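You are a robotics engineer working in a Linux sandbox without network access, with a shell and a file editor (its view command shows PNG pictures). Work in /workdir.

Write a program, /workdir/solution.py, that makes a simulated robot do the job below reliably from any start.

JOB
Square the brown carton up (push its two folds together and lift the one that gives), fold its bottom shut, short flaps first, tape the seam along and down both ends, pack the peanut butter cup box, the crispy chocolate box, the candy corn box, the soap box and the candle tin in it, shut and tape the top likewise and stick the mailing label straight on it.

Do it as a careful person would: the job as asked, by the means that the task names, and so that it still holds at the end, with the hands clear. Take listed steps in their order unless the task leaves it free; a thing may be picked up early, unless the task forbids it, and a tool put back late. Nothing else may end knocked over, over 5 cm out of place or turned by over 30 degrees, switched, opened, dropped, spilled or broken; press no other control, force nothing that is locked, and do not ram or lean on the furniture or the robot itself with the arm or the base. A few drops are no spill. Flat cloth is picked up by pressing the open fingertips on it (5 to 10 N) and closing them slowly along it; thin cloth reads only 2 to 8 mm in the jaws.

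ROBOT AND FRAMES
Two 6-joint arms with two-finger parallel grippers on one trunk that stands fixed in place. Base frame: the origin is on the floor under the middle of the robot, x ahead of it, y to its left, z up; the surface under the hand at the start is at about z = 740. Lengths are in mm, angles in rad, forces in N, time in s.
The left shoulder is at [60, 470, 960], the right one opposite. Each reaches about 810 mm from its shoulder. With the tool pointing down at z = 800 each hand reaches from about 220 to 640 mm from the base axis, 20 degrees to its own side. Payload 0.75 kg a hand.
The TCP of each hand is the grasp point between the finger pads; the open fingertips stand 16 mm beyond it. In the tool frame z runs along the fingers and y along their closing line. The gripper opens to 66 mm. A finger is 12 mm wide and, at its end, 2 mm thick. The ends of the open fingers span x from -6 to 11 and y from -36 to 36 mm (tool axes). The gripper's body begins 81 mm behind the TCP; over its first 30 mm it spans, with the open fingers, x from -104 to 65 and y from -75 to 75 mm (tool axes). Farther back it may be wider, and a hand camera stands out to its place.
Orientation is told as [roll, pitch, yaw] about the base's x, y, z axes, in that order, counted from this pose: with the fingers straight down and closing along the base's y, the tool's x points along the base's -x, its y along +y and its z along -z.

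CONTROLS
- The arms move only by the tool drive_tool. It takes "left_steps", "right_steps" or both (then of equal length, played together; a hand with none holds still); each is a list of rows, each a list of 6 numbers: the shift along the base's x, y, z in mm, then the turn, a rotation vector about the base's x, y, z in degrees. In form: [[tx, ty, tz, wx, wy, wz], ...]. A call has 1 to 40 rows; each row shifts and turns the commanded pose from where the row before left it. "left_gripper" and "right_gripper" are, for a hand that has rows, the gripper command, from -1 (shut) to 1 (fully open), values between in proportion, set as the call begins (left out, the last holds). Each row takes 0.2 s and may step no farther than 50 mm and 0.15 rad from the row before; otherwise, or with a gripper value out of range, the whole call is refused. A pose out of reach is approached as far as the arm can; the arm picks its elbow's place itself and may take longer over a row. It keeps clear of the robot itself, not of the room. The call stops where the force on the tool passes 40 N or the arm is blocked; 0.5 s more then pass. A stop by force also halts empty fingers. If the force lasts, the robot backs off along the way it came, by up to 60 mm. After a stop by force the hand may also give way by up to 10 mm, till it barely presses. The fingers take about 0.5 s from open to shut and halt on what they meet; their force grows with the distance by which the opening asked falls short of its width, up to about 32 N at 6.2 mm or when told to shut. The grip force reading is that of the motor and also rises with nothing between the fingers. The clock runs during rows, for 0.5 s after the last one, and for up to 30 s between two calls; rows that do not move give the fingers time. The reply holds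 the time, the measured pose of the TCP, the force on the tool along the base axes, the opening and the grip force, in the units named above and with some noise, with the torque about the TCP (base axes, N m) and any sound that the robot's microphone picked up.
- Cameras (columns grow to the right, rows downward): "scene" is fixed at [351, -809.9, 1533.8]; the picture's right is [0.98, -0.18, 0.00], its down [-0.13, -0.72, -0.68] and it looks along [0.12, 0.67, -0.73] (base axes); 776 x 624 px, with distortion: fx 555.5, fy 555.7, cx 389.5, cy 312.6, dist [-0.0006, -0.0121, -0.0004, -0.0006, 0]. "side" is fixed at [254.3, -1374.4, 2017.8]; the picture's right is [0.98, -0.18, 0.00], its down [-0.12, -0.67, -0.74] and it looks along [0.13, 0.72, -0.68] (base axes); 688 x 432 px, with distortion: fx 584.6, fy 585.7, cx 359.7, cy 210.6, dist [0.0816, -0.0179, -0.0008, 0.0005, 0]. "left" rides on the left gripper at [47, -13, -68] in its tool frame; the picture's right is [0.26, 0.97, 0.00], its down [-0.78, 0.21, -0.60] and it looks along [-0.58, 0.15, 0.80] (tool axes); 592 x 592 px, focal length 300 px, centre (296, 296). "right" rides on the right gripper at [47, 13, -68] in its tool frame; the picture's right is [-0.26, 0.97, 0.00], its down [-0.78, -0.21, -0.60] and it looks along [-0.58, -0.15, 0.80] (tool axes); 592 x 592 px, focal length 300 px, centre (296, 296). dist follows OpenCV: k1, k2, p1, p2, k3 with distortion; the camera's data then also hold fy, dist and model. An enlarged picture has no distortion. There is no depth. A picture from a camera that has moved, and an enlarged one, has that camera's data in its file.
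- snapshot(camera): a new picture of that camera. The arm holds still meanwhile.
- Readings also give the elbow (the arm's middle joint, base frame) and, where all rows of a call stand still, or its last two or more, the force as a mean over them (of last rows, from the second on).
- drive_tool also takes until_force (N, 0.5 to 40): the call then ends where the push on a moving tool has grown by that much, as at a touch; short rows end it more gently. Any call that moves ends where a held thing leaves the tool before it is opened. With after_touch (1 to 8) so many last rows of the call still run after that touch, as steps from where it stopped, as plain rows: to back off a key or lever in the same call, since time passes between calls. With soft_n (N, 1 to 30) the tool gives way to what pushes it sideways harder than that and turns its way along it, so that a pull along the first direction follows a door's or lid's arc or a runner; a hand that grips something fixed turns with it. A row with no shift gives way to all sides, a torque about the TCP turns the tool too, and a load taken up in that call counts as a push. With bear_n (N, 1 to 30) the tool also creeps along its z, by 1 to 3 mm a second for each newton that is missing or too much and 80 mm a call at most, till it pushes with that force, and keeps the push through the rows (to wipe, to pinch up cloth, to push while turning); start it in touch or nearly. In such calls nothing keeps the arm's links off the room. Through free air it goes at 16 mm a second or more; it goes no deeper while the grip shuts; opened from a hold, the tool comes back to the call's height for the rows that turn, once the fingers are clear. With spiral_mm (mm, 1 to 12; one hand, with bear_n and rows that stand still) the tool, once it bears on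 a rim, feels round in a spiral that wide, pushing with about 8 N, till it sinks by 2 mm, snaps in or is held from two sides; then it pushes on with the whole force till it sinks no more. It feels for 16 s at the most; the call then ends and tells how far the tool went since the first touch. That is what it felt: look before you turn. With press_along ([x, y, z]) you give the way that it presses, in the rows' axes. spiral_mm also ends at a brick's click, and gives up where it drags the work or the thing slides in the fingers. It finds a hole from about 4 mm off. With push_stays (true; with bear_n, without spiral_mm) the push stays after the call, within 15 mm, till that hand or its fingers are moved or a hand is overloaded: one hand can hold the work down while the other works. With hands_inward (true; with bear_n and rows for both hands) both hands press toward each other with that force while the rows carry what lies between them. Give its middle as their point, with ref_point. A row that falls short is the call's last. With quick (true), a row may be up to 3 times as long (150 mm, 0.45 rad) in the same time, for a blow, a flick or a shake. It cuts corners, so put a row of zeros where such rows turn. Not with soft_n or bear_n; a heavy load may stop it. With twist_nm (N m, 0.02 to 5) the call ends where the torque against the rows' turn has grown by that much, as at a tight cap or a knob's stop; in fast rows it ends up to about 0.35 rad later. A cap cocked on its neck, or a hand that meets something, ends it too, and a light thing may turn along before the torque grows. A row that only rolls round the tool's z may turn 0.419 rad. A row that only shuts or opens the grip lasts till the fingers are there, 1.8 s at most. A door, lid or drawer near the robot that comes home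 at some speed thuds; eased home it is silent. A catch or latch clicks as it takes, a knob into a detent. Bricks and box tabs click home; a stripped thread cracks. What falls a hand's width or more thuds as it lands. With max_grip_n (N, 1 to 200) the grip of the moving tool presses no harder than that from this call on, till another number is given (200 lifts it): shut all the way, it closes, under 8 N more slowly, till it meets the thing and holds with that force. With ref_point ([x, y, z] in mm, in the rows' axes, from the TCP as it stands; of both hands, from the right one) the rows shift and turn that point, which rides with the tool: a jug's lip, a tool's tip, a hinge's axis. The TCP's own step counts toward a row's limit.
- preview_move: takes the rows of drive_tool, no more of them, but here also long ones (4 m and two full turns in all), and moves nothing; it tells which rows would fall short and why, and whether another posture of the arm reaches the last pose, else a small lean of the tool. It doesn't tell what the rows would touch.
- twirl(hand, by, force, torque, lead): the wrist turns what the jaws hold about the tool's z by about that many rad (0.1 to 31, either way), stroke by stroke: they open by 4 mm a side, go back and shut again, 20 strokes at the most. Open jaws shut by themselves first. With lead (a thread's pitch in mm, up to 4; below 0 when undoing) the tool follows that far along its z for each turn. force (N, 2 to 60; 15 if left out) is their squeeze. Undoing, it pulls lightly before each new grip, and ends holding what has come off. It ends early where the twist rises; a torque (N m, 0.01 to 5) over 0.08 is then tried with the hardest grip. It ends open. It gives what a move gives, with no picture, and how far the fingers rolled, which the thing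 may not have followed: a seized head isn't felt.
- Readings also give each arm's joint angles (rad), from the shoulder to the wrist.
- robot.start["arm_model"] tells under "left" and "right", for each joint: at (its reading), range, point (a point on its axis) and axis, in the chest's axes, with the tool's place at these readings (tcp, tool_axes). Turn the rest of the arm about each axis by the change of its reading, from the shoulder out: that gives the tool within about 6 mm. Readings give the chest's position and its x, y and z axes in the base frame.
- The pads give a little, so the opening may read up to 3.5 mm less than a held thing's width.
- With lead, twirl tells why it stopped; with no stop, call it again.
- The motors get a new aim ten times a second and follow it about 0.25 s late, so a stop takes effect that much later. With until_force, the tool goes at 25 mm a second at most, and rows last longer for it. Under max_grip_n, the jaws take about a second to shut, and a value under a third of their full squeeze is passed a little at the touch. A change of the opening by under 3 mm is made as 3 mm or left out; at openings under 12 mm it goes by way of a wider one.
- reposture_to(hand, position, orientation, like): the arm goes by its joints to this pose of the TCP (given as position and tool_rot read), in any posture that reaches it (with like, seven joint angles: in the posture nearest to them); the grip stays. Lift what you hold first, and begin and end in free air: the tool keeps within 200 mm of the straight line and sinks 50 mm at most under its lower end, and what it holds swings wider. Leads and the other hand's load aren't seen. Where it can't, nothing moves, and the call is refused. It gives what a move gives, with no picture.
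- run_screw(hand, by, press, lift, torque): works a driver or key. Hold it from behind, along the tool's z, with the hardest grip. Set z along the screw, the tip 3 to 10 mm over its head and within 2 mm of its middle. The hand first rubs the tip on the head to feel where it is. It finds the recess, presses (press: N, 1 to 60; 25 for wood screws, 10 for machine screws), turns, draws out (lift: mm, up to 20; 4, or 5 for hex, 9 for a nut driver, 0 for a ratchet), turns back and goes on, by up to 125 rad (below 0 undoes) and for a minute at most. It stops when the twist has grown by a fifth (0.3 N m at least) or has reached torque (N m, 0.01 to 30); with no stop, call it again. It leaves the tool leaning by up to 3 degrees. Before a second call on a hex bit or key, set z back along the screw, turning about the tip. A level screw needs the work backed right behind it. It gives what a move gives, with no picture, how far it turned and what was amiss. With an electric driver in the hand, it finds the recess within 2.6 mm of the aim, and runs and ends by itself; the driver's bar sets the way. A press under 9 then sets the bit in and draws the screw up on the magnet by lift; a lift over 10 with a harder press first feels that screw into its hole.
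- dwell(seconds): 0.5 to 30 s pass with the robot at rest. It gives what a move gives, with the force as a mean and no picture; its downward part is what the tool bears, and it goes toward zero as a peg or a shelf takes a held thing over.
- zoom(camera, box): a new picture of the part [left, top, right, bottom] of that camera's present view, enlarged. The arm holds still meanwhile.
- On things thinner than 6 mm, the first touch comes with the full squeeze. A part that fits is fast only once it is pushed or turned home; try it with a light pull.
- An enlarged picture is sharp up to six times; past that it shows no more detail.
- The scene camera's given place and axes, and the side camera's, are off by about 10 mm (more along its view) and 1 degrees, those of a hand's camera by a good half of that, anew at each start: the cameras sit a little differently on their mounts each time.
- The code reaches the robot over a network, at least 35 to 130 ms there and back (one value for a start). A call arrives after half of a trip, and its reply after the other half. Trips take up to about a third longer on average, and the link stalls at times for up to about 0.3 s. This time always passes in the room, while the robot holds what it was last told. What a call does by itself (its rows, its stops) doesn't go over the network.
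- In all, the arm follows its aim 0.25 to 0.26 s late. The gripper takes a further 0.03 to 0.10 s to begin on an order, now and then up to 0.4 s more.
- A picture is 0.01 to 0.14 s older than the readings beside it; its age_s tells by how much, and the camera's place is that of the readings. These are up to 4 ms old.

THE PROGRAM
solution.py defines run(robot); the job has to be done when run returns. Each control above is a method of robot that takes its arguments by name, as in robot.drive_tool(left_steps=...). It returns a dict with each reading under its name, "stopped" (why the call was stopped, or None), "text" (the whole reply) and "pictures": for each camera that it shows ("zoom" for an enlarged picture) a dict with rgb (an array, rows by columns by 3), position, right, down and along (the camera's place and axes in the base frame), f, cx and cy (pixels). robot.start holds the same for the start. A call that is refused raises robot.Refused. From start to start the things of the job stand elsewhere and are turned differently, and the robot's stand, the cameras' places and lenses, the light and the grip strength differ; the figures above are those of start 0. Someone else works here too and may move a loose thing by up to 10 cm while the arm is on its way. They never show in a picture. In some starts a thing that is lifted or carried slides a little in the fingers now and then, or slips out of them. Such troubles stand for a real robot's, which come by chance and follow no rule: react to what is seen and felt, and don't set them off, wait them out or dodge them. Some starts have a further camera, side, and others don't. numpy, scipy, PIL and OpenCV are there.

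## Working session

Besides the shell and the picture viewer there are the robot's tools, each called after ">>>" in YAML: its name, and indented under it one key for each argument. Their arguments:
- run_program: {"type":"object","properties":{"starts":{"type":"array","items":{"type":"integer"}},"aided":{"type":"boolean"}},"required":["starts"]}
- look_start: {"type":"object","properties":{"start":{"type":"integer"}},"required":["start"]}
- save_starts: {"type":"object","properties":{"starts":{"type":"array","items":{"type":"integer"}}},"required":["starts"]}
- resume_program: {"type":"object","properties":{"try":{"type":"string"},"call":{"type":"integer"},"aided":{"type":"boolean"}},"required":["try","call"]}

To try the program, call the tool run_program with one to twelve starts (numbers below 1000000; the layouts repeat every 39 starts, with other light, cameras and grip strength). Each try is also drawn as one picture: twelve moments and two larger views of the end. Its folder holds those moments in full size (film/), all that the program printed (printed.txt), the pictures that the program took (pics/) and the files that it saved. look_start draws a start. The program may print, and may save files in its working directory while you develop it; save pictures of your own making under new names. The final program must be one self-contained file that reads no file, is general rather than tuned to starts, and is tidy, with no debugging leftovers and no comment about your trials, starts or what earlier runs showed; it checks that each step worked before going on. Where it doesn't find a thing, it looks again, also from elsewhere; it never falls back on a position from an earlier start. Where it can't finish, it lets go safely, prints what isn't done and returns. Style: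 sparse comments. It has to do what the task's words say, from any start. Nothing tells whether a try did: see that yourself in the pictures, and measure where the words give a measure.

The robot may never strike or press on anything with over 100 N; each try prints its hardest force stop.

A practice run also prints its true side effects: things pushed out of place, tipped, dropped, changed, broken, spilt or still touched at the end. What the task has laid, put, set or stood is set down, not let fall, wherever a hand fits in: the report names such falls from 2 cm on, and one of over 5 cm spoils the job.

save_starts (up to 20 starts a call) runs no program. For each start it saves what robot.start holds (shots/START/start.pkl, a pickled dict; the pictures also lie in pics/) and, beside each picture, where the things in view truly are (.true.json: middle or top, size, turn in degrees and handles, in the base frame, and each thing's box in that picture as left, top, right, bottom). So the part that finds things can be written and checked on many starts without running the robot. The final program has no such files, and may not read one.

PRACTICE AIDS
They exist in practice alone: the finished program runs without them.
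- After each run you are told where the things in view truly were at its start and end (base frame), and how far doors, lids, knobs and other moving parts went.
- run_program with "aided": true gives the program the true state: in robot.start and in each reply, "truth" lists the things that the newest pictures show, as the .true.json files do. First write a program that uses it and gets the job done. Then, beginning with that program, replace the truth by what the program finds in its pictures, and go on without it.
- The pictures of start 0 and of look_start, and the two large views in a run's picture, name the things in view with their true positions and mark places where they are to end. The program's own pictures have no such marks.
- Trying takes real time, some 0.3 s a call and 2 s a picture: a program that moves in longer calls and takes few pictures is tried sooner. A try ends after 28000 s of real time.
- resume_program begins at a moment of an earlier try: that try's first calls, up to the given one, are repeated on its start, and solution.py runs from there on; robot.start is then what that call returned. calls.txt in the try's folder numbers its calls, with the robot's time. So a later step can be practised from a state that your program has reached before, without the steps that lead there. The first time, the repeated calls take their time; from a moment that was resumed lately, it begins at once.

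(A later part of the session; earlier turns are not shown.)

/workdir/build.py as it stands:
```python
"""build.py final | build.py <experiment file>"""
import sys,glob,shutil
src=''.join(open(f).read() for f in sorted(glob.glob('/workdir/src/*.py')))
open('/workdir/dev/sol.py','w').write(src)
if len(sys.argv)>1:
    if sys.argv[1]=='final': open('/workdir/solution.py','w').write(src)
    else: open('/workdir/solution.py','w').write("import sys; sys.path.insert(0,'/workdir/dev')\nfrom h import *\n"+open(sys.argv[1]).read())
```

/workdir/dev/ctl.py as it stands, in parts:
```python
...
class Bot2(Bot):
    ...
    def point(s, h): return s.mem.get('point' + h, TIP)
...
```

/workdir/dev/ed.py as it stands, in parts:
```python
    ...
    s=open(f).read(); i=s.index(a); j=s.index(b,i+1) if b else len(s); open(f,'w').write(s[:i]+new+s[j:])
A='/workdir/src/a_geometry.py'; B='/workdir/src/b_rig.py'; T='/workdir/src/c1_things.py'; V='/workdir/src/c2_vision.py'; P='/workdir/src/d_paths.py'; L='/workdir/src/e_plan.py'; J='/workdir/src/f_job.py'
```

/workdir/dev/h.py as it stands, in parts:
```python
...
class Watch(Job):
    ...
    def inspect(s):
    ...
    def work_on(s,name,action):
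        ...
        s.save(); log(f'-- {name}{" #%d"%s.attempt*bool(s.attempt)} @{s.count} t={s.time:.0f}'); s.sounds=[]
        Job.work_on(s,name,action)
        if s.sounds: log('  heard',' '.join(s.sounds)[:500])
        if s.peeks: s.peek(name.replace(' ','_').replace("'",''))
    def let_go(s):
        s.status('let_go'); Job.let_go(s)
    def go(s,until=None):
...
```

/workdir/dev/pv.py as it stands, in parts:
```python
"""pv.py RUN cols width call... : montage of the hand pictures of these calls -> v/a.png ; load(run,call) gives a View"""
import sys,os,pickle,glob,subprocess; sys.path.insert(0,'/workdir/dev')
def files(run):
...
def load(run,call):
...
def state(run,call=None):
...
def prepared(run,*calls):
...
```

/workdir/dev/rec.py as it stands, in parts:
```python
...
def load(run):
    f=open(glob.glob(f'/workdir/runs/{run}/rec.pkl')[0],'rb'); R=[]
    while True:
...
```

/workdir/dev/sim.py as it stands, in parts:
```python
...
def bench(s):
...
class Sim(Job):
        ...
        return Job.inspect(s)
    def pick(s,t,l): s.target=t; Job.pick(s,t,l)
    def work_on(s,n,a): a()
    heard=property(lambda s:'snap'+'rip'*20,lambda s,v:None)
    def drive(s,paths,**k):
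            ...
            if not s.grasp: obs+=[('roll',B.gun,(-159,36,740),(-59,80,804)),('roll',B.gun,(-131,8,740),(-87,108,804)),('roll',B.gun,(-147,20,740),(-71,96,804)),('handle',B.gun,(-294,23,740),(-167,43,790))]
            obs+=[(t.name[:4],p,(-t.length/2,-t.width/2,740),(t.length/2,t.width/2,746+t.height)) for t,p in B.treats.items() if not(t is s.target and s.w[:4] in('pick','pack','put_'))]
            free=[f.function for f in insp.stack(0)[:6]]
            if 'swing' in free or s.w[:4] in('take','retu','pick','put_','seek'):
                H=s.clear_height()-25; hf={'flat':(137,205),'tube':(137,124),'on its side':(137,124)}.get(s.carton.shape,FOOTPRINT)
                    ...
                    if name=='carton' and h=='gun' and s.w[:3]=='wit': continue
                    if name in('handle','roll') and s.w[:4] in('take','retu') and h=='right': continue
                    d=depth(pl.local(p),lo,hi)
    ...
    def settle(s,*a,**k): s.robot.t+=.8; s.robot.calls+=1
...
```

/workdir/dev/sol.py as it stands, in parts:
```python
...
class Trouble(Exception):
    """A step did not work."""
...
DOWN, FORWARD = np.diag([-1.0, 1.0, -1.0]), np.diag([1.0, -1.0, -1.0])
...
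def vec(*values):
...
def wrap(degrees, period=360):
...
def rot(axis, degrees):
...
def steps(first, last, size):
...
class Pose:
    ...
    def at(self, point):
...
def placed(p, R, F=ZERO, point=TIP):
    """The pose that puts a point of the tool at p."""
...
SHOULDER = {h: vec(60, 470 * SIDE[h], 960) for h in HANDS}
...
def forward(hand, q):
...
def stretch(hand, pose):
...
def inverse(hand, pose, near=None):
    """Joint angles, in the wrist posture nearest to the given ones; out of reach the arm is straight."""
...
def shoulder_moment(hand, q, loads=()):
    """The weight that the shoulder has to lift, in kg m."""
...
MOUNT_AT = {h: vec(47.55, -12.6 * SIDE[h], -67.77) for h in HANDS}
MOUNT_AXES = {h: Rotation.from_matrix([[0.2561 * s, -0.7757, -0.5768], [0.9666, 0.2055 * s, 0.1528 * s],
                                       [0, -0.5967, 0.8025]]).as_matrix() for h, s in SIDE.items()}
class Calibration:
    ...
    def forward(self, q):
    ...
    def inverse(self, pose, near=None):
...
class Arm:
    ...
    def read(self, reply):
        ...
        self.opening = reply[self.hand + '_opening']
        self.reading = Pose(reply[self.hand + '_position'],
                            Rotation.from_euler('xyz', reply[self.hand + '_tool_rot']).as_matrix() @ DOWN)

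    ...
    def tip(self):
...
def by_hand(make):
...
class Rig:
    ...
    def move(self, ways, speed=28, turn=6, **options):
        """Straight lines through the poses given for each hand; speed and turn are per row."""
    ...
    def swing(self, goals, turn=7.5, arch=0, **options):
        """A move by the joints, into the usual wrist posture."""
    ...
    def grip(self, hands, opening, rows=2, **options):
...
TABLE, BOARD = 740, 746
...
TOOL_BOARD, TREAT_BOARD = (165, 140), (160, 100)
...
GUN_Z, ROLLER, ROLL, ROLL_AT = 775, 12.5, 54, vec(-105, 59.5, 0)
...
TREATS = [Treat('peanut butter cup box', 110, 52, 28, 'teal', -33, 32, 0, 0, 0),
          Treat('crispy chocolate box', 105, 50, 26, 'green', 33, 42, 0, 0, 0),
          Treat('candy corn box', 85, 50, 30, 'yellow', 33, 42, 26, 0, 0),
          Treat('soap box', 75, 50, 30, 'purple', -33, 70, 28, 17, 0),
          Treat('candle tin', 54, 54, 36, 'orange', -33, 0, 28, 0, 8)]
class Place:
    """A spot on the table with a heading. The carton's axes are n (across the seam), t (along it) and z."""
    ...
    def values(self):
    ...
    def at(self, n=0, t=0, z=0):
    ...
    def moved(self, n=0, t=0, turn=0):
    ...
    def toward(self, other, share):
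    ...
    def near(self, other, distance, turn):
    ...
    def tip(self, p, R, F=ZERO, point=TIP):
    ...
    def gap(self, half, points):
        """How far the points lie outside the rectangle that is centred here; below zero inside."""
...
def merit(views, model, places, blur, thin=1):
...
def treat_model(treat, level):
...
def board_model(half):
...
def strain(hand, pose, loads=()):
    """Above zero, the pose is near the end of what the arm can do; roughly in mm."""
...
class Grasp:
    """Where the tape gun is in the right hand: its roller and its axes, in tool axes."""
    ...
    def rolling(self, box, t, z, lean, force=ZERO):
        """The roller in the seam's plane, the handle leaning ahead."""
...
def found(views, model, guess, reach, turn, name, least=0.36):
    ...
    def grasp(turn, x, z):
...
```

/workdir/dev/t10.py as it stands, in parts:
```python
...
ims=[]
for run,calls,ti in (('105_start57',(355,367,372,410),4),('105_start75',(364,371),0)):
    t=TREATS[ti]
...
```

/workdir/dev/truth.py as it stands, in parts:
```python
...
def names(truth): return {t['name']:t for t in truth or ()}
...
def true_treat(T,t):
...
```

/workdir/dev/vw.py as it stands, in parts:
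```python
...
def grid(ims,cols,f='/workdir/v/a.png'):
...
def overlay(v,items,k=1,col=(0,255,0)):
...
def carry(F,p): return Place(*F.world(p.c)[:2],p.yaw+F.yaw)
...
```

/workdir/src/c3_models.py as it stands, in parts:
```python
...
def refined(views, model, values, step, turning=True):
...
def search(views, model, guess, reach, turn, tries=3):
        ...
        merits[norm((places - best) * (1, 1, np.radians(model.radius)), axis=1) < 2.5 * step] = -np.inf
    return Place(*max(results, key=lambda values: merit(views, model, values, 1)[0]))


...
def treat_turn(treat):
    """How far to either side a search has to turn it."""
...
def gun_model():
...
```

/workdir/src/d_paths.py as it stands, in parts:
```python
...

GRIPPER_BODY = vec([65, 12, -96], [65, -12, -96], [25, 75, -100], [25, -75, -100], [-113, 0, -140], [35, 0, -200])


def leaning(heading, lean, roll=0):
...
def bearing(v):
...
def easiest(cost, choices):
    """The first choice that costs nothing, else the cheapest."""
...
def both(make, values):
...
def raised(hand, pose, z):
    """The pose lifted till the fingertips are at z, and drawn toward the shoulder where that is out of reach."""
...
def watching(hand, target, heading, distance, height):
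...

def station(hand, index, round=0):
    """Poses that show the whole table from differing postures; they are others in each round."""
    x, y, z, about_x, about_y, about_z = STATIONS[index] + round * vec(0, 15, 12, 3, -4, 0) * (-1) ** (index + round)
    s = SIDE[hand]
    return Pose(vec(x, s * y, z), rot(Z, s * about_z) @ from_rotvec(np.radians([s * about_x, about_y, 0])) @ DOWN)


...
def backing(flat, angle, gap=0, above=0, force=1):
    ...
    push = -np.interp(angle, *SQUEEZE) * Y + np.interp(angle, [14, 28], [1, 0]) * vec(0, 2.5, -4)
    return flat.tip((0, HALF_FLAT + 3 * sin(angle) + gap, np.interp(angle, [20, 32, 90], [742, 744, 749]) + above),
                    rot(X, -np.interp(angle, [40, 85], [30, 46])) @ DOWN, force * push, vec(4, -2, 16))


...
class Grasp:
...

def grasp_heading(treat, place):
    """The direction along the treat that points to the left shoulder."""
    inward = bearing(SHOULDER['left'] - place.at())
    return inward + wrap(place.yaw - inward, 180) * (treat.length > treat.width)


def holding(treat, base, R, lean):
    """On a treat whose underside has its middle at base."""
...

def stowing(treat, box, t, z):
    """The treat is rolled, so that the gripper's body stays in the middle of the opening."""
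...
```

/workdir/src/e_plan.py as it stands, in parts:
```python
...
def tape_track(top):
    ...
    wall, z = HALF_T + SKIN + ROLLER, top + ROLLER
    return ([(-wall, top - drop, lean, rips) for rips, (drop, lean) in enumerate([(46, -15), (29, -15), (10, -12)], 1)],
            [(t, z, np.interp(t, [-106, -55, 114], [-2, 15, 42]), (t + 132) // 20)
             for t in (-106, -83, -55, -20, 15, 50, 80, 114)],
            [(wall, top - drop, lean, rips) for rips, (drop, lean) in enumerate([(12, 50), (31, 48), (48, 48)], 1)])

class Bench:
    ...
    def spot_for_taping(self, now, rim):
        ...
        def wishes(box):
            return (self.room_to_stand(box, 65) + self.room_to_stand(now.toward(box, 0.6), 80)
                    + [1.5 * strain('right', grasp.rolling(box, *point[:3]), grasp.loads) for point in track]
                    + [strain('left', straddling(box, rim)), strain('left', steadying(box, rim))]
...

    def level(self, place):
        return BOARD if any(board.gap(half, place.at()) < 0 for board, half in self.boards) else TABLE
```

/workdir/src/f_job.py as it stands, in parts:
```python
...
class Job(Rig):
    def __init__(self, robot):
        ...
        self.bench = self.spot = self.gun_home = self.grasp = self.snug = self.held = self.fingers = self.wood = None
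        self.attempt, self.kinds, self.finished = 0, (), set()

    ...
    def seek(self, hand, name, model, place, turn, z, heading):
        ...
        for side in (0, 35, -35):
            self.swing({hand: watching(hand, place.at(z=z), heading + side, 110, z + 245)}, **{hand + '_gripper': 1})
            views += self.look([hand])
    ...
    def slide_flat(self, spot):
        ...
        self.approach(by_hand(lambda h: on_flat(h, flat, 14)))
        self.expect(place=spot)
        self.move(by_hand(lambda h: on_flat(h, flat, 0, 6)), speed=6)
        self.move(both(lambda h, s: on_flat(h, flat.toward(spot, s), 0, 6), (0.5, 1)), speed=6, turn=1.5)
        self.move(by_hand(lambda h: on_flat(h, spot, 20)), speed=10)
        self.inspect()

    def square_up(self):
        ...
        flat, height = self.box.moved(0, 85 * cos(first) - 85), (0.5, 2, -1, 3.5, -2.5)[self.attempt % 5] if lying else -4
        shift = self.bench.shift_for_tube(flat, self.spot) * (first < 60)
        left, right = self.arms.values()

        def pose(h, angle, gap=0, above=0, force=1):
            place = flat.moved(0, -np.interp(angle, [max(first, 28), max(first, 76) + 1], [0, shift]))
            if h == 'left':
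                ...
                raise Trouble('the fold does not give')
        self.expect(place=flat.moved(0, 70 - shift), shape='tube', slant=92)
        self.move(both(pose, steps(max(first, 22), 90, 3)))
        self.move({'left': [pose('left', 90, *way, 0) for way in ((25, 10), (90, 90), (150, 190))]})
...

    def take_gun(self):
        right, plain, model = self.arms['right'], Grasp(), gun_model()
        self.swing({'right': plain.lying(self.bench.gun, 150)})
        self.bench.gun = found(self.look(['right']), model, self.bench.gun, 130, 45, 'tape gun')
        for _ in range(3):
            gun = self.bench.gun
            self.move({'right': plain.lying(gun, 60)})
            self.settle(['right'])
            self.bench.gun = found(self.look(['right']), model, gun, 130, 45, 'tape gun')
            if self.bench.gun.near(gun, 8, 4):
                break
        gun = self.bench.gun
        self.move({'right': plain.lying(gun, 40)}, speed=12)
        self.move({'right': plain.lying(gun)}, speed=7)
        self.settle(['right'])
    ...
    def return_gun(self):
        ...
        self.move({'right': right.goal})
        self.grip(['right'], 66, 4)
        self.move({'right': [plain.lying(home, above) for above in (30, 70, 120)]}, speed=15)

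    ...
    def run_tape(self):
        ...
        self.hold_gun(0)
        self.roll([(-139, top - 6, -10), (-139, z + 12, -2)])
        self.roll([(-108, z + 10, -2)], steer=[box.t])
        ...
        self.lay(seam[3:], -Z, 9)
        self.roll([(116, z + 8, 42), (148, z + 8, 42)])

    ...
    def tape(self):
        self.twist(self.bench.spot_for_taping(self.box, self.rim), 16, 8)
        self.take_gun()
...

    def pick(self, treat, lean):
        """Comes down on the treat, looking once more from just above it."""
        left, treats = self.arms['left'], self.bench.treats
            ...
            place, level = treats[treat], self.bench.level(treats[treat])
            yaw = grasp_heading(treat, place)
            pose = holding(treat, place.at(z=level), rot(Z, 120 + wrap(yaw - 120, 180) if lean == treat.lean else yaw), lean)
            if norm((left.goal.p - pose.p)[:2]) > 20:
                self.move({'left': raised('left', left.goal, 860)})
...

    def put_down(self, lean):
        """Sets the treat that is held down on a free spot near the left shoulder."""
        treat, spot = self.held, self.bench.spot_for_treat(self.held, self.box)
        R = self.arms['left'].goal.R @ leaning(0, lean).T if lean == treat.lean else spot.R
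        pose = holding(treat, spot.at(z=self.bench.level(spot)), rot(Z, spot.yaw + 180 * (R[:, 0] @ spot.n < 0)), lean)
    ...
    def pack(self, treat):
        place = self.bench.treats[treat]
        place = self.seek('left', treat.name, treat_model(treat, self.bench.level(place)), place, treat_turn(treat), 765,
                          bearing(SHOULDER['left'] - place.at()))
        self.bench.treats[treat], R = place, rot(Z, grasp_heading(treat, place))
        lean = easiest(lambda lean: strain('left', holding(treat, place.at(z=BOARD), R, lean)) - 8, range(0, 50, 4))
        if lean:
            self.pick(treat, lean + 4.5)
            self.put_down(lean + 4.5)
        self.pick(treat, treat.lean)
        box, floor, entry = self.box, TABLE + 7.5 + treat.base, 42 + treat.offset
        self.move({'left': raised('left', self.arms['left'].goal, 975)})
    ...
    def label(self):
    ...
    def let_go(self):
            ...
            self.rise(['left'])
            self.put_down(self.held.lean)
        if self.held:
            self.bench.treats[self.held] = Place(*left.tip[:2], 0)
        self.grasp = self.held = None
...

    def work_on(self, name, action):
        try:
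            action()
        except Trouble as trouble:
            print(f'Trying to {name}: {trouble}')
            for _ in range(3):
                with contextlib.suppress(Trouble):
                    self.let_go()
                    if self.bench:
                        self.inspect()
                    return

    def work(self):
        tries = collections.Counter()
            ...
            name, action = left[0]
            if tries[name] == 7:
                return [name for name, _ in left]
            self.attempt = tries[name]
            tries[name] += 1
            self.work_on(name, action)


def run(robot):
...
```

View /workdir/v/a.png

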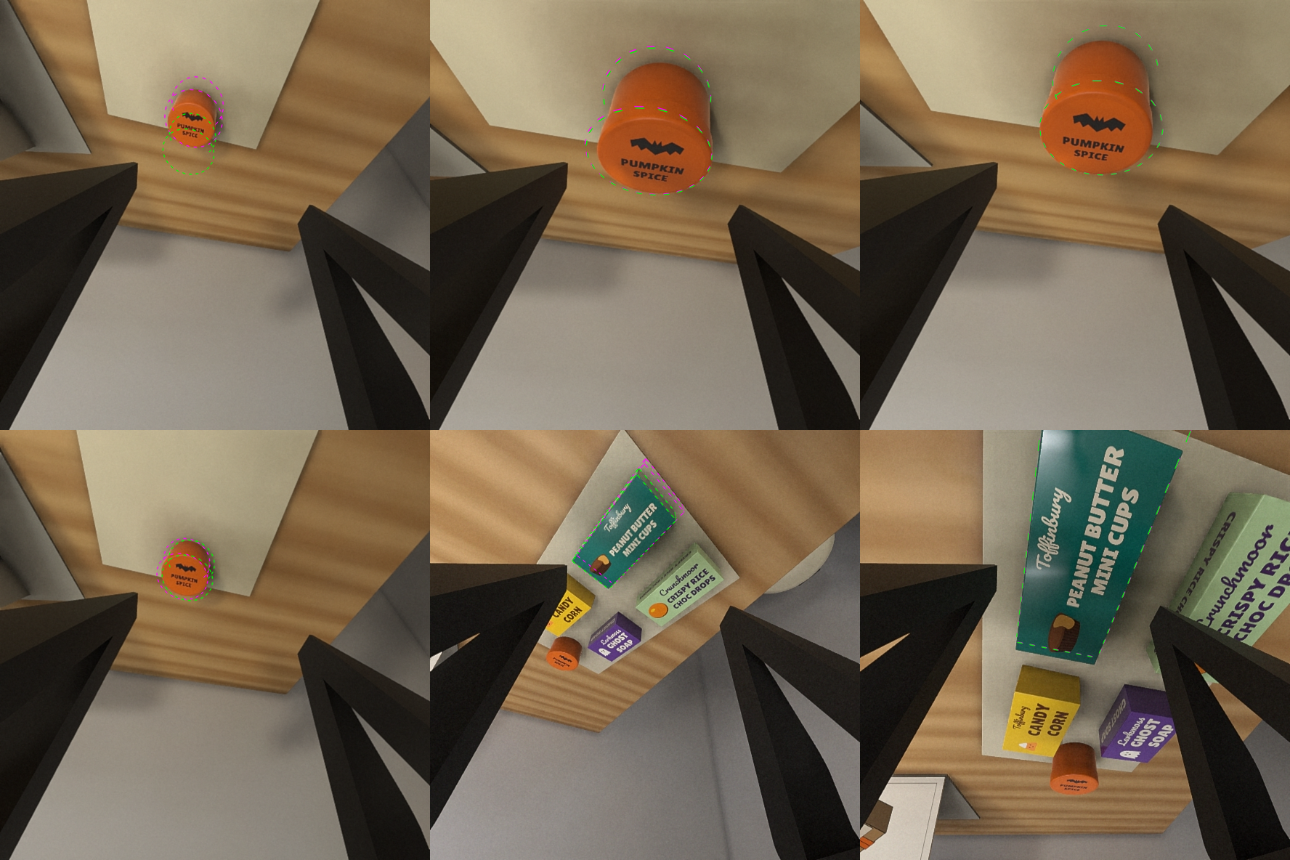

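```bash
cd /workdir && cat > dev/t11.py <<'E'
import sys; sys.path.insert(0,'/workdir/dev')
from vw import *
import pv,json
np.set_printoptions(precision=3)
run='105_start57'
R=[]
with open(f'/workdir/runs/{run}/rec.pkl','rb') as f:
    while True:
        try: R.append(pickle.load(f))
        except EOFError: break
F=pv.files(run)
for c in (355,360,367,372,377,387,410):
    v=pv.load(run,c); r=[r for r in R if r['h']=='left' and r['n']<=c][-1]
    j=json.load(open(F[c].replace('.png','.json')))
    print(c,r['n'],'view',v.angles,'read',r['q'],j.get('age_s'),int(stretch('left',v.tool)), r['goal']-r['tip'])
    axes=np.column_stack([j[k] for k in('right','down','along')]); tool=placed(vec(*j['position']),axes@MOUNT_AXES['left'].T,point=MOUNT_AT['left']); print('    pic tool',tool.p,'fk',forward('left',r['q']).p,'fkview',forward('left',v.angles).p,stretch('left',tool))
E
./py dev/t11.py; grep -n "^35[3-6]\|^36[5-7]" runs/105_start57/calls.txt | cut -c1-200
```

```text
355 354 view [ 0.177  1.038  0.28  -0.043  1.67   0.075] read [ 0.176  1.045  0.274 -0.044  1.677  0.075] 0.051 605 [-0.299 -1.956  1.973]
    pic tool [661.914 371.012 938.271] fk [661.221 371.964 935.721] fkview [661.912 371.014 938.273] 605.429651800056
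360 359 view [ 0.201  0.938  0.933 -0.028  0.827  0.004] read [ 0.201  0.941  0.929 -0.03   0.831  0.005] 0.033 565 [0.08  0.359 0.094]
    pic tool [697.481 344.227 819.682] fk [697.572 344.616 818.941] fkview [697.475 344.23  819.685] 565.4075271376007
367 366 view [ 0.202  1.232  0.372 -0.034  1.09   0.009] read [ 0.202  1.232  0.372 -0.035  1.089  0.009] 0.046 603 [10.189 -2.478  5.946]
    pic tool [736.547 337.23  813.256] fk [736.691 337.749 813.054] fkview [736.543 337.229 813.254] 603.636485093937
372 371 view [ 0.208  1.247  0.305 -0.037  1.127  0.004] read [ 0.208  1.257  0.295 -0.037  1.134  0.003] 0.034 605 [ 3.874 -1.09  -2.764]
    pic tool [739.137 333.208 825.579] fk [738.287 333.697 821.694] fkview [739.137 333.208 825.575] 605.065779511162
377 376 view [ 0.207  1.233  0.355 -0.034  1.092  0.012] read [ 0.206  1.244  0.34  -0.035  1.103  0.012] 0.044 604 [10.56 -0.3   2.99]
    pic tool [738.452 333.743 818.705] fk [737.842 334.737 815.939] fkview [738.451 333.745 818.704] 604.069430872682
387 386 view [ 0.173  1.035  0.295 -0.045  1.659  0.071] read [ 0.175  1.054  0.272 -0.045  1.672  0.07 ] 0.035 605 [-1.076 -2.851  5.543]
    pic tool [662.663 373.441 935.546] fk [662.335 372.592 931.026] fkview [662.663 373.442 935.545] 605.2114473806633
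410 409 view [ 0.176  0.984  0.37  -0.044  1.633  0.075] read [ 0.176  0.99   0.372 -0.045  1.637  0.075] 0.051 604 [ 3.353 -2.703 -1.786]
    pic tool [658.864 372.156 943.037] fk [657.81  372.804 938.858] fkview [658.868 372.158 943.037] 603.6728306288533
353:353 693.2 s snapshot
354:354 700.0 s drive_tool
355:355 700.0 s snapshot
356:356 701.2 s drive_tool
365:365 710.1 s drive_tool
366:366 710.9 s drive_tool
367:367 711.0 s snapshot
```

```bash
cd /workdir && cat > dev/t10.py <<'E'
import sys; sys.path.insert(0,'/workdir/dev')
from vw import *
import pv
ims=[]
run='105_start57'; t=TREATS[4]
for c in (355,387,410,360,367,377):
    s=pv.state(run,c); V=pv.prepared(run,c); m=treat_model(t,BOARD)
    q=carry(s['F'],true_treat(names(V[0].truth),t)); print(c,q,V[0].eye.p, V[0].tool.p)
    im=overlay(V[0],[(m,q),(board_model(TREAT_BOARD),s['bench'].boards[1][0])],1,(0,0,255)); ims.append(cv2.resize(im,(430,430)))
grid(ims,3)
print(np.degrees(s['arms']['left'].true.offsets))
E
./py dev/t10.py
```

```text
355 (755.0, 333.2) turned 87.2 [615.  358.5 985.3] [670.6 367.7 940.7]
387 (755.0, 333.2) turned 87.2 [615.8 360.9 982.6] [671.3 370.2 937.9]
410 (755.0, 333.2) turned 87.2 [611.9 359.5 990. ] [667.5 368.8 945.4]
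360 (755.0, 333.2) turned 87.2 [639.2 340.9 852. ] [705.7 342.7 824.7]
367 (755.0, 333.2) turned 87.2 [677.8 333.  845.2] [744.5 335.1 818.2]
377 (755.0, 333.2) turned 87.2 [679.3 329.7 849.9] [746.3 331.6 823.8]
[-0.3 -0.3 -0.1  1.8 -2.6 -0.3]
```

View /workdir/v/a.png

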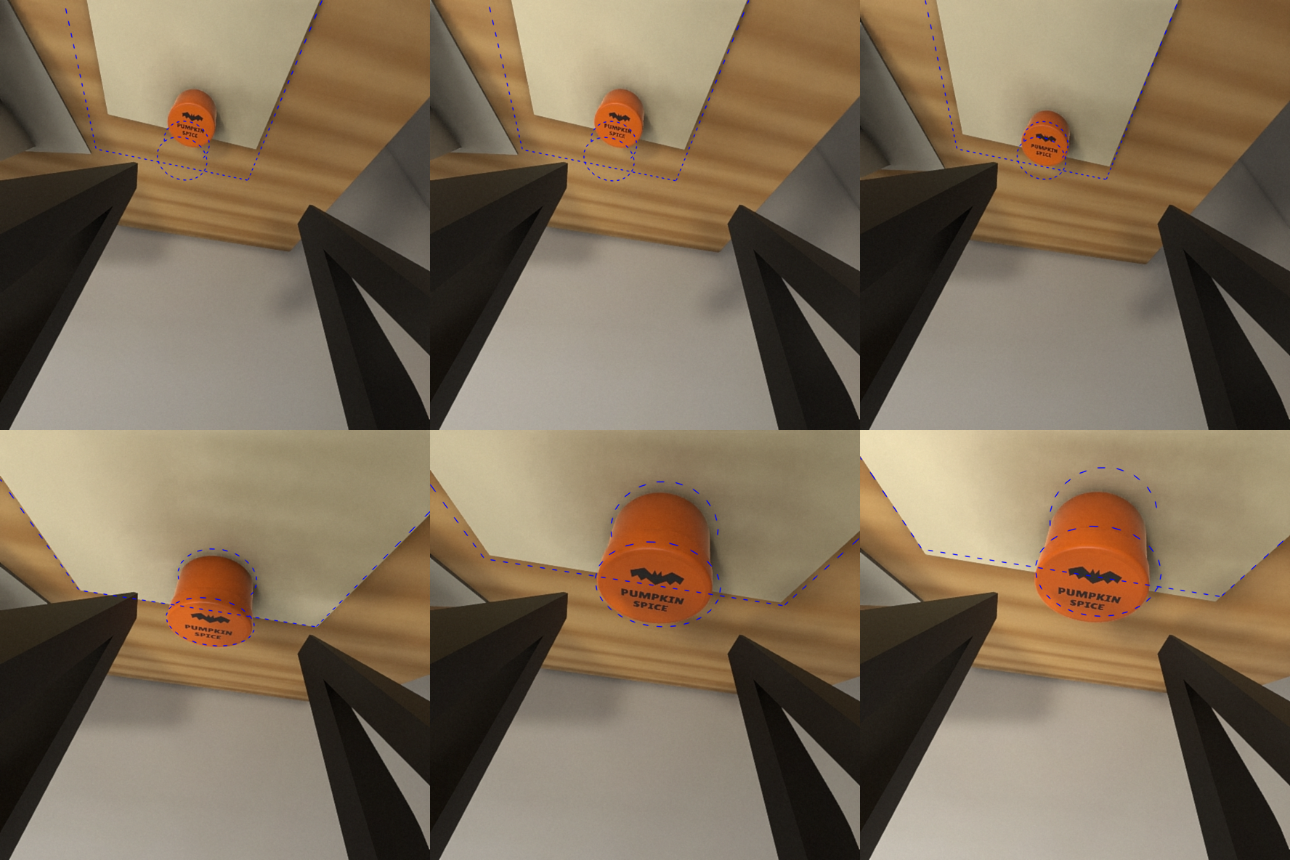

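```bash
cd /workdir && cat > dev/t12.py <<'E'
import sys; sys.path.insert(0,'/workdir/dev')
from vw import *
import pv
run='105_start75'; t=TREATS[0]
for c in (364,371,375):
    s=pv.state(run,c); V=pv.prepared(run,c); m=treat_model(t,BOARD)
    q=carry(s['F'],true_treat(names(V[0].truth),t))
    for blur in (1,2,2.5,5,8):
        print(c,blur,np.round([merit(V,m,np.array([q.moved(n,tt,y).values for tt in np.arange(-2,2.1,.5) for y in (-.5,0,.5,1)]),blur).max() for n in range(-10,17,2)]).astype(int))
E
./py dev/t12.py
```

```text
364 1 [33 31 33 36 36 56 37 35 32 30 37 32 31 25]
364 2 [43 41 47 50 54 68 54 46 41 40 46 46 43 34]
364 2.5 [50 54 59 65 74 75 73 62 56 55 57 61 54 43]
364 5 [ 87 105 111 115 125 127 129 127 121 120 111 107 100  81]
364 8 [159 151 160 163 180 183 187 185 175 176 161 157 145 114]
371 1 [29 26 28 28 31 36 31 28 29 27 28 26 25 24]
371 2 [32 29 29 30 36 38 36 30 30 27 29 28 26 24]
371 2.5 [42 39 39 40 47 47 47 43 44 40 37 34 31 27]
371 5 [97 86 84 81 92 99 92 98 97 93 92 82 64 61]
371 8 [152 131 129 121 139 152 139 151 151 145 144 128  99  94]
375 1 [30 27 28 28 32 37 32 29 29 27 29 25 25 23]
375 2 [33 28 30 30 36 37 37 31 30 27 29 27 26 24]
375 2.5 [41 39 40 40 47 48 47 46 43 41 37 33 31 27]
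375 5 [ 98  86  85  84  90 101 101 101  98  95  92  77  69  62]
375 8 [153 132 130 126 136 154 155 155 153 148 145 120 107  96]
```

```bash
cd /workdir && grep -h "tape gun moved" runs/105_start*/log.txt | head -20; python3 - <<'E'
def sub(p,*pairs):
    s=open(p).read()
    for a,b in zip(pairs[::2],pairs[1::2]):
        assert s.count(a)==1,(p,a,s.count(a))
        s=s.replace(a,b)
    open(p,'w').write(s)
sub('src/e_plan.py',
"[1.5 * strain('right', grasp.rolling(box, *point[:3]), grasp.loads) for point in track]",
"[1.5 * (strain('right', grasp.rolling(box, *point[:3]), grasp.loads) + 10) for point in track]",
"[(46, -15), (29, -15), (10, -12)]","[(46, -10), (29, -10), (10, -9)]",
"[(12, 50), (31, 48), (48, 48)]","[(12, 46), (31, 48), (48, 48)]")
E
python3 build.py; cat > dev/t7.py <<'E'
import sys; sys.path.insert(0,'/workdir/dev')
from sim import *
G=Grasp(10,vec(5,0,1))
seen=set()
for n in range(39):
    B,flat=bench(n); out=''
    for spot,rim in ((B.spot_for_bottom(),927),(B.spot_for_packing(),843)):
        top=rim+2; z=top+12.5
        box=B.spot_for_taping(spot,rim)
        pts=[(-147,top-46,-10),(-136,top-10,-9),(148,z+8,42),(147,top-12,46),(136,top-48,48)]
        S=[stretch('right',G.rolling(box,*p)) for p in pts]; M=[shoulder_moment('right',inverse('right',G.rolling(box,*p)),G.loads) for p in pts]
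        out+=f' {box.values.round().astype(int)} st{max(S):.0f} M{(np.array(M)*100).round().astype(int)} room{max(B.room_to_stand(box,65)):.0f}'
    if out not in seen: print(n,out)
    seen.add(out)
E
./py dev/t7.py
```

```text
  [108] tape gun moved[0.1 0.9] 0 s0.90 err[2.9 2.2] 0.6
  [417] tape gun moved[ 8.4 -9.7] -1 s0.85 
  [492] tape gun moved[ 3.9 -4.8] -1 s0.91 
  [513] tape gun moved[-27.9 -10.4] 13 s0.89 
  [580] tape gun moved[ 8.6 -3.8] -1 s0.89 
  [371] tape gun moved[ 10.5 -15.7] -3 s0.89 
  [437] tape gun moved[  4. -10.] -1 s0.91 
  [512] tape gun moved[ 2.1 -6.6] -2 s0.88 
0  [389 -33  58] st582 M[143 141 140 142 141] room0 [392 -25  58] st557 M[145 142 142 145 145] room0
1  [390 -33  58] st582 M[143 141 140 142 141] room0 [392 -24  58] st557 M[145 142 142 145 145] room0
2  [435 -71  52] st582 M[143 141 140 142 141] room1 [444 -68  51] st557 M[145 142 142 145 145] room-0
3  [389 -33  58] st582 M[143 141 140 142 141] room0 [392 -24  58] st557 M[145 142 142 145 145] room0
4  [376 -23  60] st582 M[143 141 140 142 141] room-3 [379 -17  59] st557 M[144 141 142 145 145] room-4
5  [353  -7  63] st582 M[143 141 140 142 141] room-1 [382 -18  59] st557 M[145 142 142 145 145] room-4
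6  [437 -72  52] st582 M[143 141 140 142 141] room1 [438 -62  52] st557 M[145 142 142 145 145] room1
8  [375 -22  60] st582 M[143 141 140 142 141] room-3 [379 -17  59] st557 M[144 141 142 145 145] room-4
9  [437 -72  52] st582 M[143 141 140 142 141] room1 [437 -62  52] st557 M[145 142 142 145 145] room1
11  [389 -33  58] st582 M[143 141 140 142 141] room0 [393 -26  58] st556 M[145 142 142 145 145] room0
12  [382 -27  59] st582 M[143 141 140 142 141] room-4 [379 -17  59] st557 M[144 141 142 145 145] room-4
20  [389 -33  58] st582 M[143 141 140 142 141] room0 [393 -25  58] st557 M[145 142 142 145 145] room0
26  [334  17  66] st589 M[147 145 143 145 144] room9 [337  16  65] st560 M[146 143 143 146 146] room5
28  [324  33  67] st595 M[150 148 146 147 146] room27 [326  35  68] st563 M[151 148 145 147 147] room23
34  [338   7  65] st584 M[144 142 141 142 142] room5 [355   1  63] st557 M[145 142 142 145 146] room4
35  [379  -7  60] st592 M[147 146 144 146 145] room14 [381  -9  60] st560 M[147 144 143 146 147] room10
36  [325  32  67] st595 M[149 148 146 147 146] room25 [327  33  68] st562 M[150 148 144 147 147] room21
```

```bash
cd /workdir && diff -r src src_bak_0200 | head -60; cat > dev/t7b.py <<'E'
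import sys; sys.path.insert(0,'/workdir/dev')
from sim import *
G=Grasp(10,vec(5,0,1))
for box,top in((Place(324,33,67),929),(Place(326,35,68),845)):
    z=top+12.5
    for pts in ([(-147,top-46,l) for l in(-15,-10,-5,0)],[(148,z+8,l) for l in(30,36,42,48)],[(147,top-12,l) for l in(42,46,50,54)],[(136,top-48,l) for l in(42,46,50,54)]):
        print(top,pts[0][:2],[(p[2],int(stretch('right',G.rolling(box,*p))),round(shoulder_moment('right',inverse('right',G.rolling(box,*p)),G.loads),3)) for p in pts])
E
./py dev/t7b.py | sed 's/np.float64//g'
```

```text
diff -r src/e_plan.py src_bak_0200/e_plan.py
27c27
<     return ([(-wall, top - drop, lean, rips) for rips, (drop, lean) in enumerate([(46, -10), (29, -10), (10, -9)], 1)],
---
>     return ([(-wall, top - drop, lean, rips) for rips, (drop, lean) in enumerate([(46, -15), (29, -15), (10, -12)], 1)],
30c30
<             [(wall, top - drop, lean, rips) for rips, (drop, lean) in enumerate([(12, 46), (31, 48), (48, 48)], 1)])
---
>             [(wall, top - drop, lean, rips) for rips, (drop, lean) in enumerate([(12, 50), (31, 48), (48, 48)], 1)])
71,75c71,72
<     def dragged(self, flat, spot):
<         """Where the carton is pushed to while its walls rise, so that there is room to pinch it then."""
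<         shift = np.clip(flat.at(0, 85)[1] - spot.c[1], 80, 170)
<         lack = max(self.room_to_pinch(flat.moved(0, 85 - shift), HALF_DEPTH + FLAP, spot))
<         return flat.moved(np.interp(lack, [-30, 0, 90], [0, 30, 90]), -shift)
---
>     def shift_for_tube(self, flat, spot):
>         return np.clip(flat.at(0, 85)[1] - spot.c[1], 80, 170)
79c76
<             end, fingers = self.dragged(flat, spot), (50, HALF_FLAT + 24)
---
>             shift, fingers = self.shift_for_tube(flat, spot), (50, HALF_FLAT + 24)
83,86c80,82
<                     + [(flat.at(0, HALF_FLAT * side)[0] - 425) / 2 for side in (1, -1)]
<                     + [strain('left', backing(flat, 2)), strain('left', backing(end, 90))]
<                     + [strain('right', raising(flat, 2)), strain('right', raising(end, 137))]
<                     + self.room_to_pinch(end.moved(0, 85), HALF_DEPTH + FLAP, spot))
---
>                     + [strain('left', backing(flat, 2)), strain('left', backing(flat.moved(0, -shift), 90))]
>                     + [strain('right', raising(flat, 2)), strain('right', raising(flat.moved(0, -shift), 137))]
>                     + self.room_to_pinch(flat.moved(0, 85 - shift), HALF_DEPTH + FLAP, spot))
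89c85
<         return best_place(wishes, Place(405, flat.c[1], 0))
---
>         return best_place(wishes, Place(425, flat.c[1], 0))
101c97
<                     + [1.5 * (strain('right', grasp.rolling(box, *point[:3]), grasp.loads) + 10) for point in track]
---
>                     + [1.5 * strain('right', grasp.rolling(box, *point[:3]), grasp.loads) for point in track]
929 (-147, 883) [(-15, 593, (1.529)), (-10, 583, (1.488)), (-5, 572, (1.449)), (0, 562, (1.413))]
929 (148, 949.5) [(30, 586, (1.397)), (36, 592, (1.432)), (42, 597, (1.47)), (48, 602, (1.508))]
929 (147, 917) [(42, 583, (1.457)), (46, 588, (1.481)), (50, 592, (1.505)), (54, 596, (1.529))]
929 (136, 881) [(42, 564, (1.437)), (46, 569, (1.461)), (50, 574, (1.484)), (54, 579, (1.507))]
845 (-147, 799) [(-15, 572, (1.546)), (-10, 559, (1.507)), (-5, 547, (1.471)), (0, 535, (1.436))]
845 (148, 865.5) [(30, 545, (1.375)), (36, 553, (1.409)), (42, 561, (1.444)), (48, 569, (1.48))]
845 (147, 833) [(42, 551, (1.446)), (46, 558, (1.47)), (50, 564, (1.494)), (54, 570, (1.517))]
845 (136, 797) [(42, 537, (1.439)), (46, 544, (1.462)), (50, 551, (1.485)), (54, 559, (1.507))]
```

```bash
cd /workdir && cat > dev/sub.py <<'E'
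def sub(p,*pairs):
    p='/workdir/src/'+p; s=open(p).read()
    for a,b in zip(pairs[::2],pairs[1::2]):
        assert s.count(a)==1,(p,a,s.count(a))
        s=s.replace(a,b)
    open(p,'w').write(s)
E
cat > /tmp/ed1.py <<'E'
import sys; sys.path.insert(0,'/workdir/dev')
from sub import sub
sub('e_plan.py',
"[(46, -10), (29, -10), (10, -9)]","[(46, -7), (29, -7), (10, -7)]",
"[-2, 15, 42])","[-2, 15, 36])",
'''    def level(self, place):''','''    def room_to_take(self, gun, home):
        """Whether the hand gets to the gun's handle without meeting the label's feeder or the robot."""
        pose, usual = Grasp().lying(gun), Grasp().lying(home)
        points = pose.p + FINGERS @ pose.R.T
        return (self.label.moved(14).gap((71, 60), points).min() > 4
                and strain('right', pose) < max(0, strain('right', usual)) + 10)

    def level(self, place):''')
sub('d_paths.py',
'''[35, 0, -200])
''','''[35, 0, -200])
FINGERS = vec([4, 27, 16], [4, -27, 16], [24, 45, -38], [24, -45, -38], [-27, 51, -55], [-27, -51, -55])
''',
'''def station(hand, index, round=0):
    """Poses that show the whole table from differing postures; they are others in each round."""
    x, y, z, about_x, about_y, about_z = STATIONS[index] + round * vec(0, 15, 12, 3, -4, 0) * (-1) ** (index + round)
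''','''def station(hand, index, attempt=0):
    """Poses that show the whole table from differing postures; they are others at each attempt."""
    x, y, z, about_x, about_y, about_z = STATIONS[index] + attempt * vec(0, 15, 12, 3, -4, 0) * (-1) ** (index + attempt)
''',
"np.interp(angle, [20, 32, 90], [742, 744, 749])","np.interp(angle, [20, 32, 60, 90], [742, 744, 749, 752])",
'''def grasp_heading(treat, place):
    """The direction along the treat that points to the left shoulder."""
    inward = bearing(SHOULDER['left'] - place.at())
    return inward + wrap(place.yaw - inward, 180) * (treat.length > treat.width)


''','''def on_handle(gun, above=0):
    return gun.tip((-225, 33, GUN_Z - 18 + above), DOWN)


''',
'''def stowing(treat''','''def picking(treat, place, level):
    """The pose that takes the treat, and its lean; that is more than the treat's own where it lies far off."""
    inward = bearing(SHOULDER['left'] - place.at())
    heading = inward + wrap(place.yaw - inward, 180) * (treat.length > treat.width)

    def make(lean):
        return holding(treat, place.at(z=level), rot(Z, 120 + wrap(heading - 120, 180) if lean == treat.lean else heading), lean)
    lean = easiest(lambda lean: strain('left', make(lean)) + (-8 if lean == treat.lean else 8), [treat.lean, *range(13, 54, 4)])
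    return make(lean), lean


def stowing(treat''')
sub('c3_models.py',
'''    return Place(*max(results, key=lambda values: merit(views, model, values, 1)[0]))
''','''    best = Place(*max(results, key=lambda values: merit(views, model, values, 1)[0]))
    slid = np.array([best.moved(*shift).values for d in range(-18, 19) for shift in ((d, 0), (0, d))])
    return Place(*refined(views, model, slid[merit(views, model, slid, 1).argmax()], 1, turn > 0))
''')
sub('f_job.py',
"        self.attempt, self.kinds, self.finished = 0, (), set()","        self.attempt, self.lean, self.kinds, self.finished = 0, 0, (), set()",
"            self.swing({hand: watching(hand, place.at(z=z), heading + side, 110, z + 245)}, **{hand + '_gripper': 1})",
"            pose = watching(hand, place.at(z=z), heading + side, 110, z + 245)\n            self.swing({hand: raised(hand, pose, 850)}, **{hand + '_gripper': 1})",
"        shift = self.bench.shift_for_tube(flat, self.spot) * (first < 60)\n","        end = self.bench.dragged(flat, self.spot) if first < 60 else flat\n",
"            place = flat.moved(0, -np.interp(angle, [max(first, 28), max(first, 76) + 1], [0, shift]))","            place = flat.toward(end, np.interp(angle, [max(first, 28), max(first, 76) + 1], [0, 1]))",
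'''        self.expect(place=flat.moved(0, 70 - shift), shape='tube', slant=92)
''','''            left.trim = left.trim * (1, 1, 0) - left.error * Z
        self.expect(place=end.moved(0, 70), shape='tube', slant=92)
''',
'''            self.expect(place=spot)
            self.move(by_hand(lambda h: caging(h, box, rim)), speed=8)
            self.move(both(lambda h, share: caging(h, box.toward(spot, share), rim), steps(0, 1, 0.1)[1:]), speed=10, turn=3)
            self.move(by_hand(lambda h: caging(h, spot, rim, 25, 10)), speed=12)
''','''            self.expect(place=spot)
            beyond = spot.moved(turn=np.clip(spot.yaw - box.yaw, -3, 3))
            self.move(by_hand(lambda h: caging(h, box, rim)), speed=8)
            self.move(both(lambda h, share: caging(h, box.toward(beyond, share), rim), steps(0, 1, 0.1)[1:]), speed=10, turn=3)
            self.move(by_hand(lambda h: caging(h, beyond, rim, 25, 10)), speed=12)
''',
'''    def take_gun(self):
        right, plain, model = self.arms['right'], Grasp(), gun_model()
        self.swing({'right': plain.lying(self.bench.gun, 150)})
        self.bench.gun = found(self.look(['right']), model, self.bench.gun, 130, 45, 'tape gun')
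        for _ in range(3):
            gun = self.bench.gun
            self.move({'right': plain.lying(gun, 60)})
            self.settle(['right'])
            self.bench.gun = found(self.look(['right']), model, gun, 130, 45, 'tape gun')
            if self.bench.gun.near(gun, 8, 4):
                break
        gun = self.bench.gun
        self.move({'right': plain.lying(gun, 40)}, speed=12)
''','''    def spot_gun(self):
        self.bench.gun = found(self.look(['right']), gun_model(), self.bench.gun, 130, 45, 'tape gun')
        return self.bench.gun

    def reach_for_gun(self):
        """Comes down over the handle, looking from two heights; tells whether it can be taken where it lies."""
        if self.attempt:
            self.bench.gun = self.seek('right', 'tape gun', gun_model(), self.bench.gun, 90, GUN_Z, 180)
        if self.bench.room_to_take(self.bench.gun, self.gun_home):
            self.swing({'right': Grasp().lying(self.bench.gun, 150)}, right_gripper=1)
            gun = self.spot_gun()
            for _ in range(3):
                if self.bench.room_to_take(gun, self.gun_home):
                    self.move({'right': Grasp().lying(gun, 60)})
                    self.settle(['right'])
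                    if gun.near(gun := self.spot_gun(), 8, 4):
                        return True
        return False

    def slide_gun_home(self):
        """Takes the gun's handle from straight above and draws it back to its place, the head sliding."""
        self.rise(['right'])
        self.approach({'right': on_handle(self.bench.gun, 75)}, right_gripper=1)
        gun, home = self.spot_gun(), self.gun_home
        self.move({'right': [on_handle(gun, 75), on_handle(gun)]}, speed=8, right_gripper=0.5)
        self.grip(['right'], 0, 5, max_grip_n=200)
        self.move({'right': [on_handle(gun.toward(home, share), 10) for share in (0, 0.5, 1)] + [on_handle(home, 2)]},
                  speed=6, turn=2)
        self.bench.gun = home
        self.grip(['right'], 50, 3)
        self.rise(['right'])

    def take_gun(self):
        if not self.reach_for_gun():
            self.slide_gun_home()
            if not self.reach_for_gun():
                raise Trouble('there is no room to take the tape gun')
        right, plain, gun = self.arms['right'], Grasp(), self.bench.gun
        self.move({'right': plain.lying(gun, 40)}, speed=12, right_gripper=0.5)
''',
"        self.grip(['right'], 66, 4)\n        self.move({'right': [plain.lying(home, above) for above in (30, 70, 120)]}","        self.grip(['right'], 52, 4)\n        self.move({'right': [plain.lying(home, above) for above in (30, 70, 120)]}",
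"self.roll([(-139, top - 6, -10), (-139, z + 12, -2)])","self.roll([(-139, top - 6, -7), (-139, z + 12, -2)])",
"self.roll([(116, z + 8, 42), (148, z + 8, 42)])","self.roll([(116, z + 8, 36), (148, z + 8, 36)])",
"self.box, self.rim), 16, 8)","self.box, self.rim), 12, 3)",
'''    def pick(self, treat, lean):
''','''    def pick(self, treat):
''',
'''            yaw = grasp_heading(treat, place)
            pose = holding(treat, place.at(z=level), rot(Z, 120 + wrap(yaw - 120, 180) if lean == treat.lean else yaw), lean)
''','''            pose, self.lean = picking(treat, place, level)
''',
'''    def put_down(self, lean):
        """Sets the treat that is held down on a free spot near the left shoulder."""
        treat, spot = self.held, self.bench.spot_for_treat(self.held, self.box)
''','''    def put_down(self):
        """Sets the treat that is held down on a free spot near the left shoulder."""
        treat, lean, spot = self.held, self.lean, self.bench.spot_for_treat(self.held, self.box)
''',
'''        place = self.seek('left', treat.name, treat_model(treat, self.bench.level(place)), place, treat_turn(treat), 765,
                          bearing(SHOULDER['left'] - place.at()))
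        self.bench.treats[treat], R = place, rot(Z, grasp_heading(treat, place))
        lean = easiest(lambda lean: strain('left', holding(treat, place.at(z=BOARD), R, lean)) - 8, range(0, 50, 4))
        if lean:
            self.pick(treat, lean + 4.5)
            self.put_down(lean + 4.5)
        self.pick(treat, treat.lean)
''','''        model, heading = treat_model(treat, self.bench.level(place)), bearing(SHOULDER['left'] - place.at())
        self.bench.treats[treat] = self.seek('left', treat.name, model, place, treat_turn(treat), 765, heading)
        for _ in range(3):
            self.pick(treat)
            if self.lean == treat.lean:
                return self.stow(treat)
            self.put_down()

    def stow(self, treat):
''',
'''            self.put_down(self.held.lean)
        if self.held:
''','''            self.put_down()
        if self.grasp:
            self.bench.gun = Place(*right.tip[:2], self.gun_home.yaw).moved(100)
        if self.held:
''',
'''    def work_on(self, name, action):
        try:
            action()
        except Trouble as trouble:
            print(f'Trying to {name}: {trouble}')
            for _ in range(3):
                with contextlib.suppress(Trouble):
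                    self.let_go()
                    if self.bench:
                        self.inspect()
                    return

''','''    def recover(self):
        for _ in range(6):
            with contextlib.suppress(Trouble):
                self.let_go()
                if self.bench:
                    self.inspect()
                return True
        return False

    def work_on(self, name, action):
        """Tells whether the work can go on afterwards."""
        try:
            action()
        except Trouble as trouble:
            print(f'Trying to {name}: {trouble}')
            return self.recover()
        return True

''',
'''            if tries[name] == 7:
                return [name for name, _ in left]
            self.attempt = tries[name]
            tries[name] += 1
            self.work_on(name, action)
''','''            self.attempt = tries[name]
            tries[name] += 1
            if self.attempt == 7 or not self.work_on(name, action):
                return [name for name, _ in left]
''')
E
python3 /tmp/ed1.py && python3 - <<'E'
p='/workdir/dev/h.py'; s=open(p).read()
s=s.replace("        Job.work_on(s,name,action)\n","        r=Job.work_on(s,name,action)\n").replace("""replace("'",''))\n""","""replace("'",''))\n        return r\n""")
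open(p,'w').write(s)
p='/workdir/dev/sim.py'; s=open(p).read()
s=s.replace("def pick(s,t,l): s.target=t; Job.pick(s,t,l)","def pick(s,t): s.target=t; Job.pick(s,t)").replace("def work_on(s,n,a): a()","def work_on(s,n,a): a(); return True")
s=s.replace("('pick','pack','put_')","('pick','pack','put_','stow')").replace("s.w[:4] in('take','retu')","s.w[:4] in('take','retu','reac','slid')").replace("in('take','retu','pick','put_','seek')","in('take','retu','reac','pick','put_','seek')")
open(p,'w').write(s)
E
python3 build.py; (./py dev/sim.py $(seq 0 19) > /tmp/s1.txt 2>&1 &  ./py dev/sim.py $(seq 20 38) > /tmp/s2.txt 2>&1; wait); cat /tmp/s1.txt /tmp/s2.txt
```

```text
pick@1732:upr l hits card 2 17:2.51 18:-1.28
pick@1737:upr l hits card 3 12:11.7 18:4.14 17:3.05
pick@1740:upr l hits card 3 12:11.7 17:3.05 18:2.98
pick@1743:upr l hits card 3 17:3.05 12:3 18:2.98
put_down@1755:upr l q5 2 18:0.0463 13:-0.0924
put_down@1757:upr l q5 2 18:0.077 13:-0.0613
put_down@1759:upr l q5 2 18:0.077 13:-0.0613
put_down@1760:upr l q5 2 18:0.0203 13:-0.119
return_gun@1621:bot l hits carton 20 9:3.21 19:3.21 18:3.21 17:3.21 16:3.21 15:3.21 14:3.21
return_gun@1621:upr l hits carton 20 7:3.21 6:3.21 19:3.21 18:3.21 17:3.21 16:3.21 15:3.21
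return_gun@1630:bot g table 20 2:27.3 9:23 19:19.6 18:19.6 17:19.6 16:19.6 15:19.6
return_gun@1630:upr g table 20 2:27.3 9:23 19:19.6 18:19.6 17:19.6 16:19.6 15:19.6
square_up@1424:fla l hits cand 1 10:-1.38
square_up@1426:fla l hits cand 1 10:2
square_up@1430:fla l hits cand 1 10:2
square_up@1433:fla l hits cand 1 10:2
square_up@1440:fla l hits cand 2 2:11.8 10:1.76
square_up@1440:fla l hits cris 1 7:5
square_up@1440:fla l hits pean 2 9:-0.0567 18:-2.96
square_up@1441:fla l hits cand 1 2:11.8
square_up@1441:fla l hits cris 1 7:8.45
take_gun@1614:bot g table 2 2:11.9 9:7.13
take_gun@1614:upr g table 2 2:11.9 9:7.13
tip_up@1457:tub l hits carton 8 2:0.571 4:0.266 9:-0.41 7:-0.907 19:-1.67 10:-2.18 8:-2.58
tip_up@1457:tub r hits carton 3 13:-1.34 14:-2.25 0:-2.72
reach_for_gun@1577:bot r hits carton 1 35:-2.92
return_gun@1621:bot l hits carton 19 38:3.21 37:3.21 36:3.21 35:3.21 34:3.21 33:3.21 32:3.21
return_gun@1621:upr l hits carton 19 38:3.21 37:3.21 36:3.21 35:3.21 34:3.21 33:3.21 32:3.21
return_gun@1625:bot r reach 2 28:593 36:593
return_gun@1630:bot g table 19 37:19.6 36:19.6 35:19.6 34:19.6 33:19.6 32:19.6 31:19.6
return_gun@1630:upr g table 19 37:19.6 36:19.6 35:19.6 34:19.6 33:19.6 32:19.6 31:19.6
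run_tape@1682:bot r reach 2 28:595 36:595
run_tape@1685:bot r reach 5 28:604 36:604 35:598 26:596 34:590
run_tape@1686:bot r reach 4 28:602 36:602 35:596 26:594
slide_flat@1400:fla r q5 1 22:-0.0829
slide_flat@1402:fla r q5 1 22:-0.0606
slide_flat@1403:fla r q5 1 22:-0.0824
square_up@1440:fla l hits cand 1 29:1.76
tip_up@1457:tub l hits carton 4 26:0.823 29:0.298 32:-1.3 20:-2.83
tip_up@1457:tub r hits carton 3 38:-1.53 25:-1.55 34:-2.62
```

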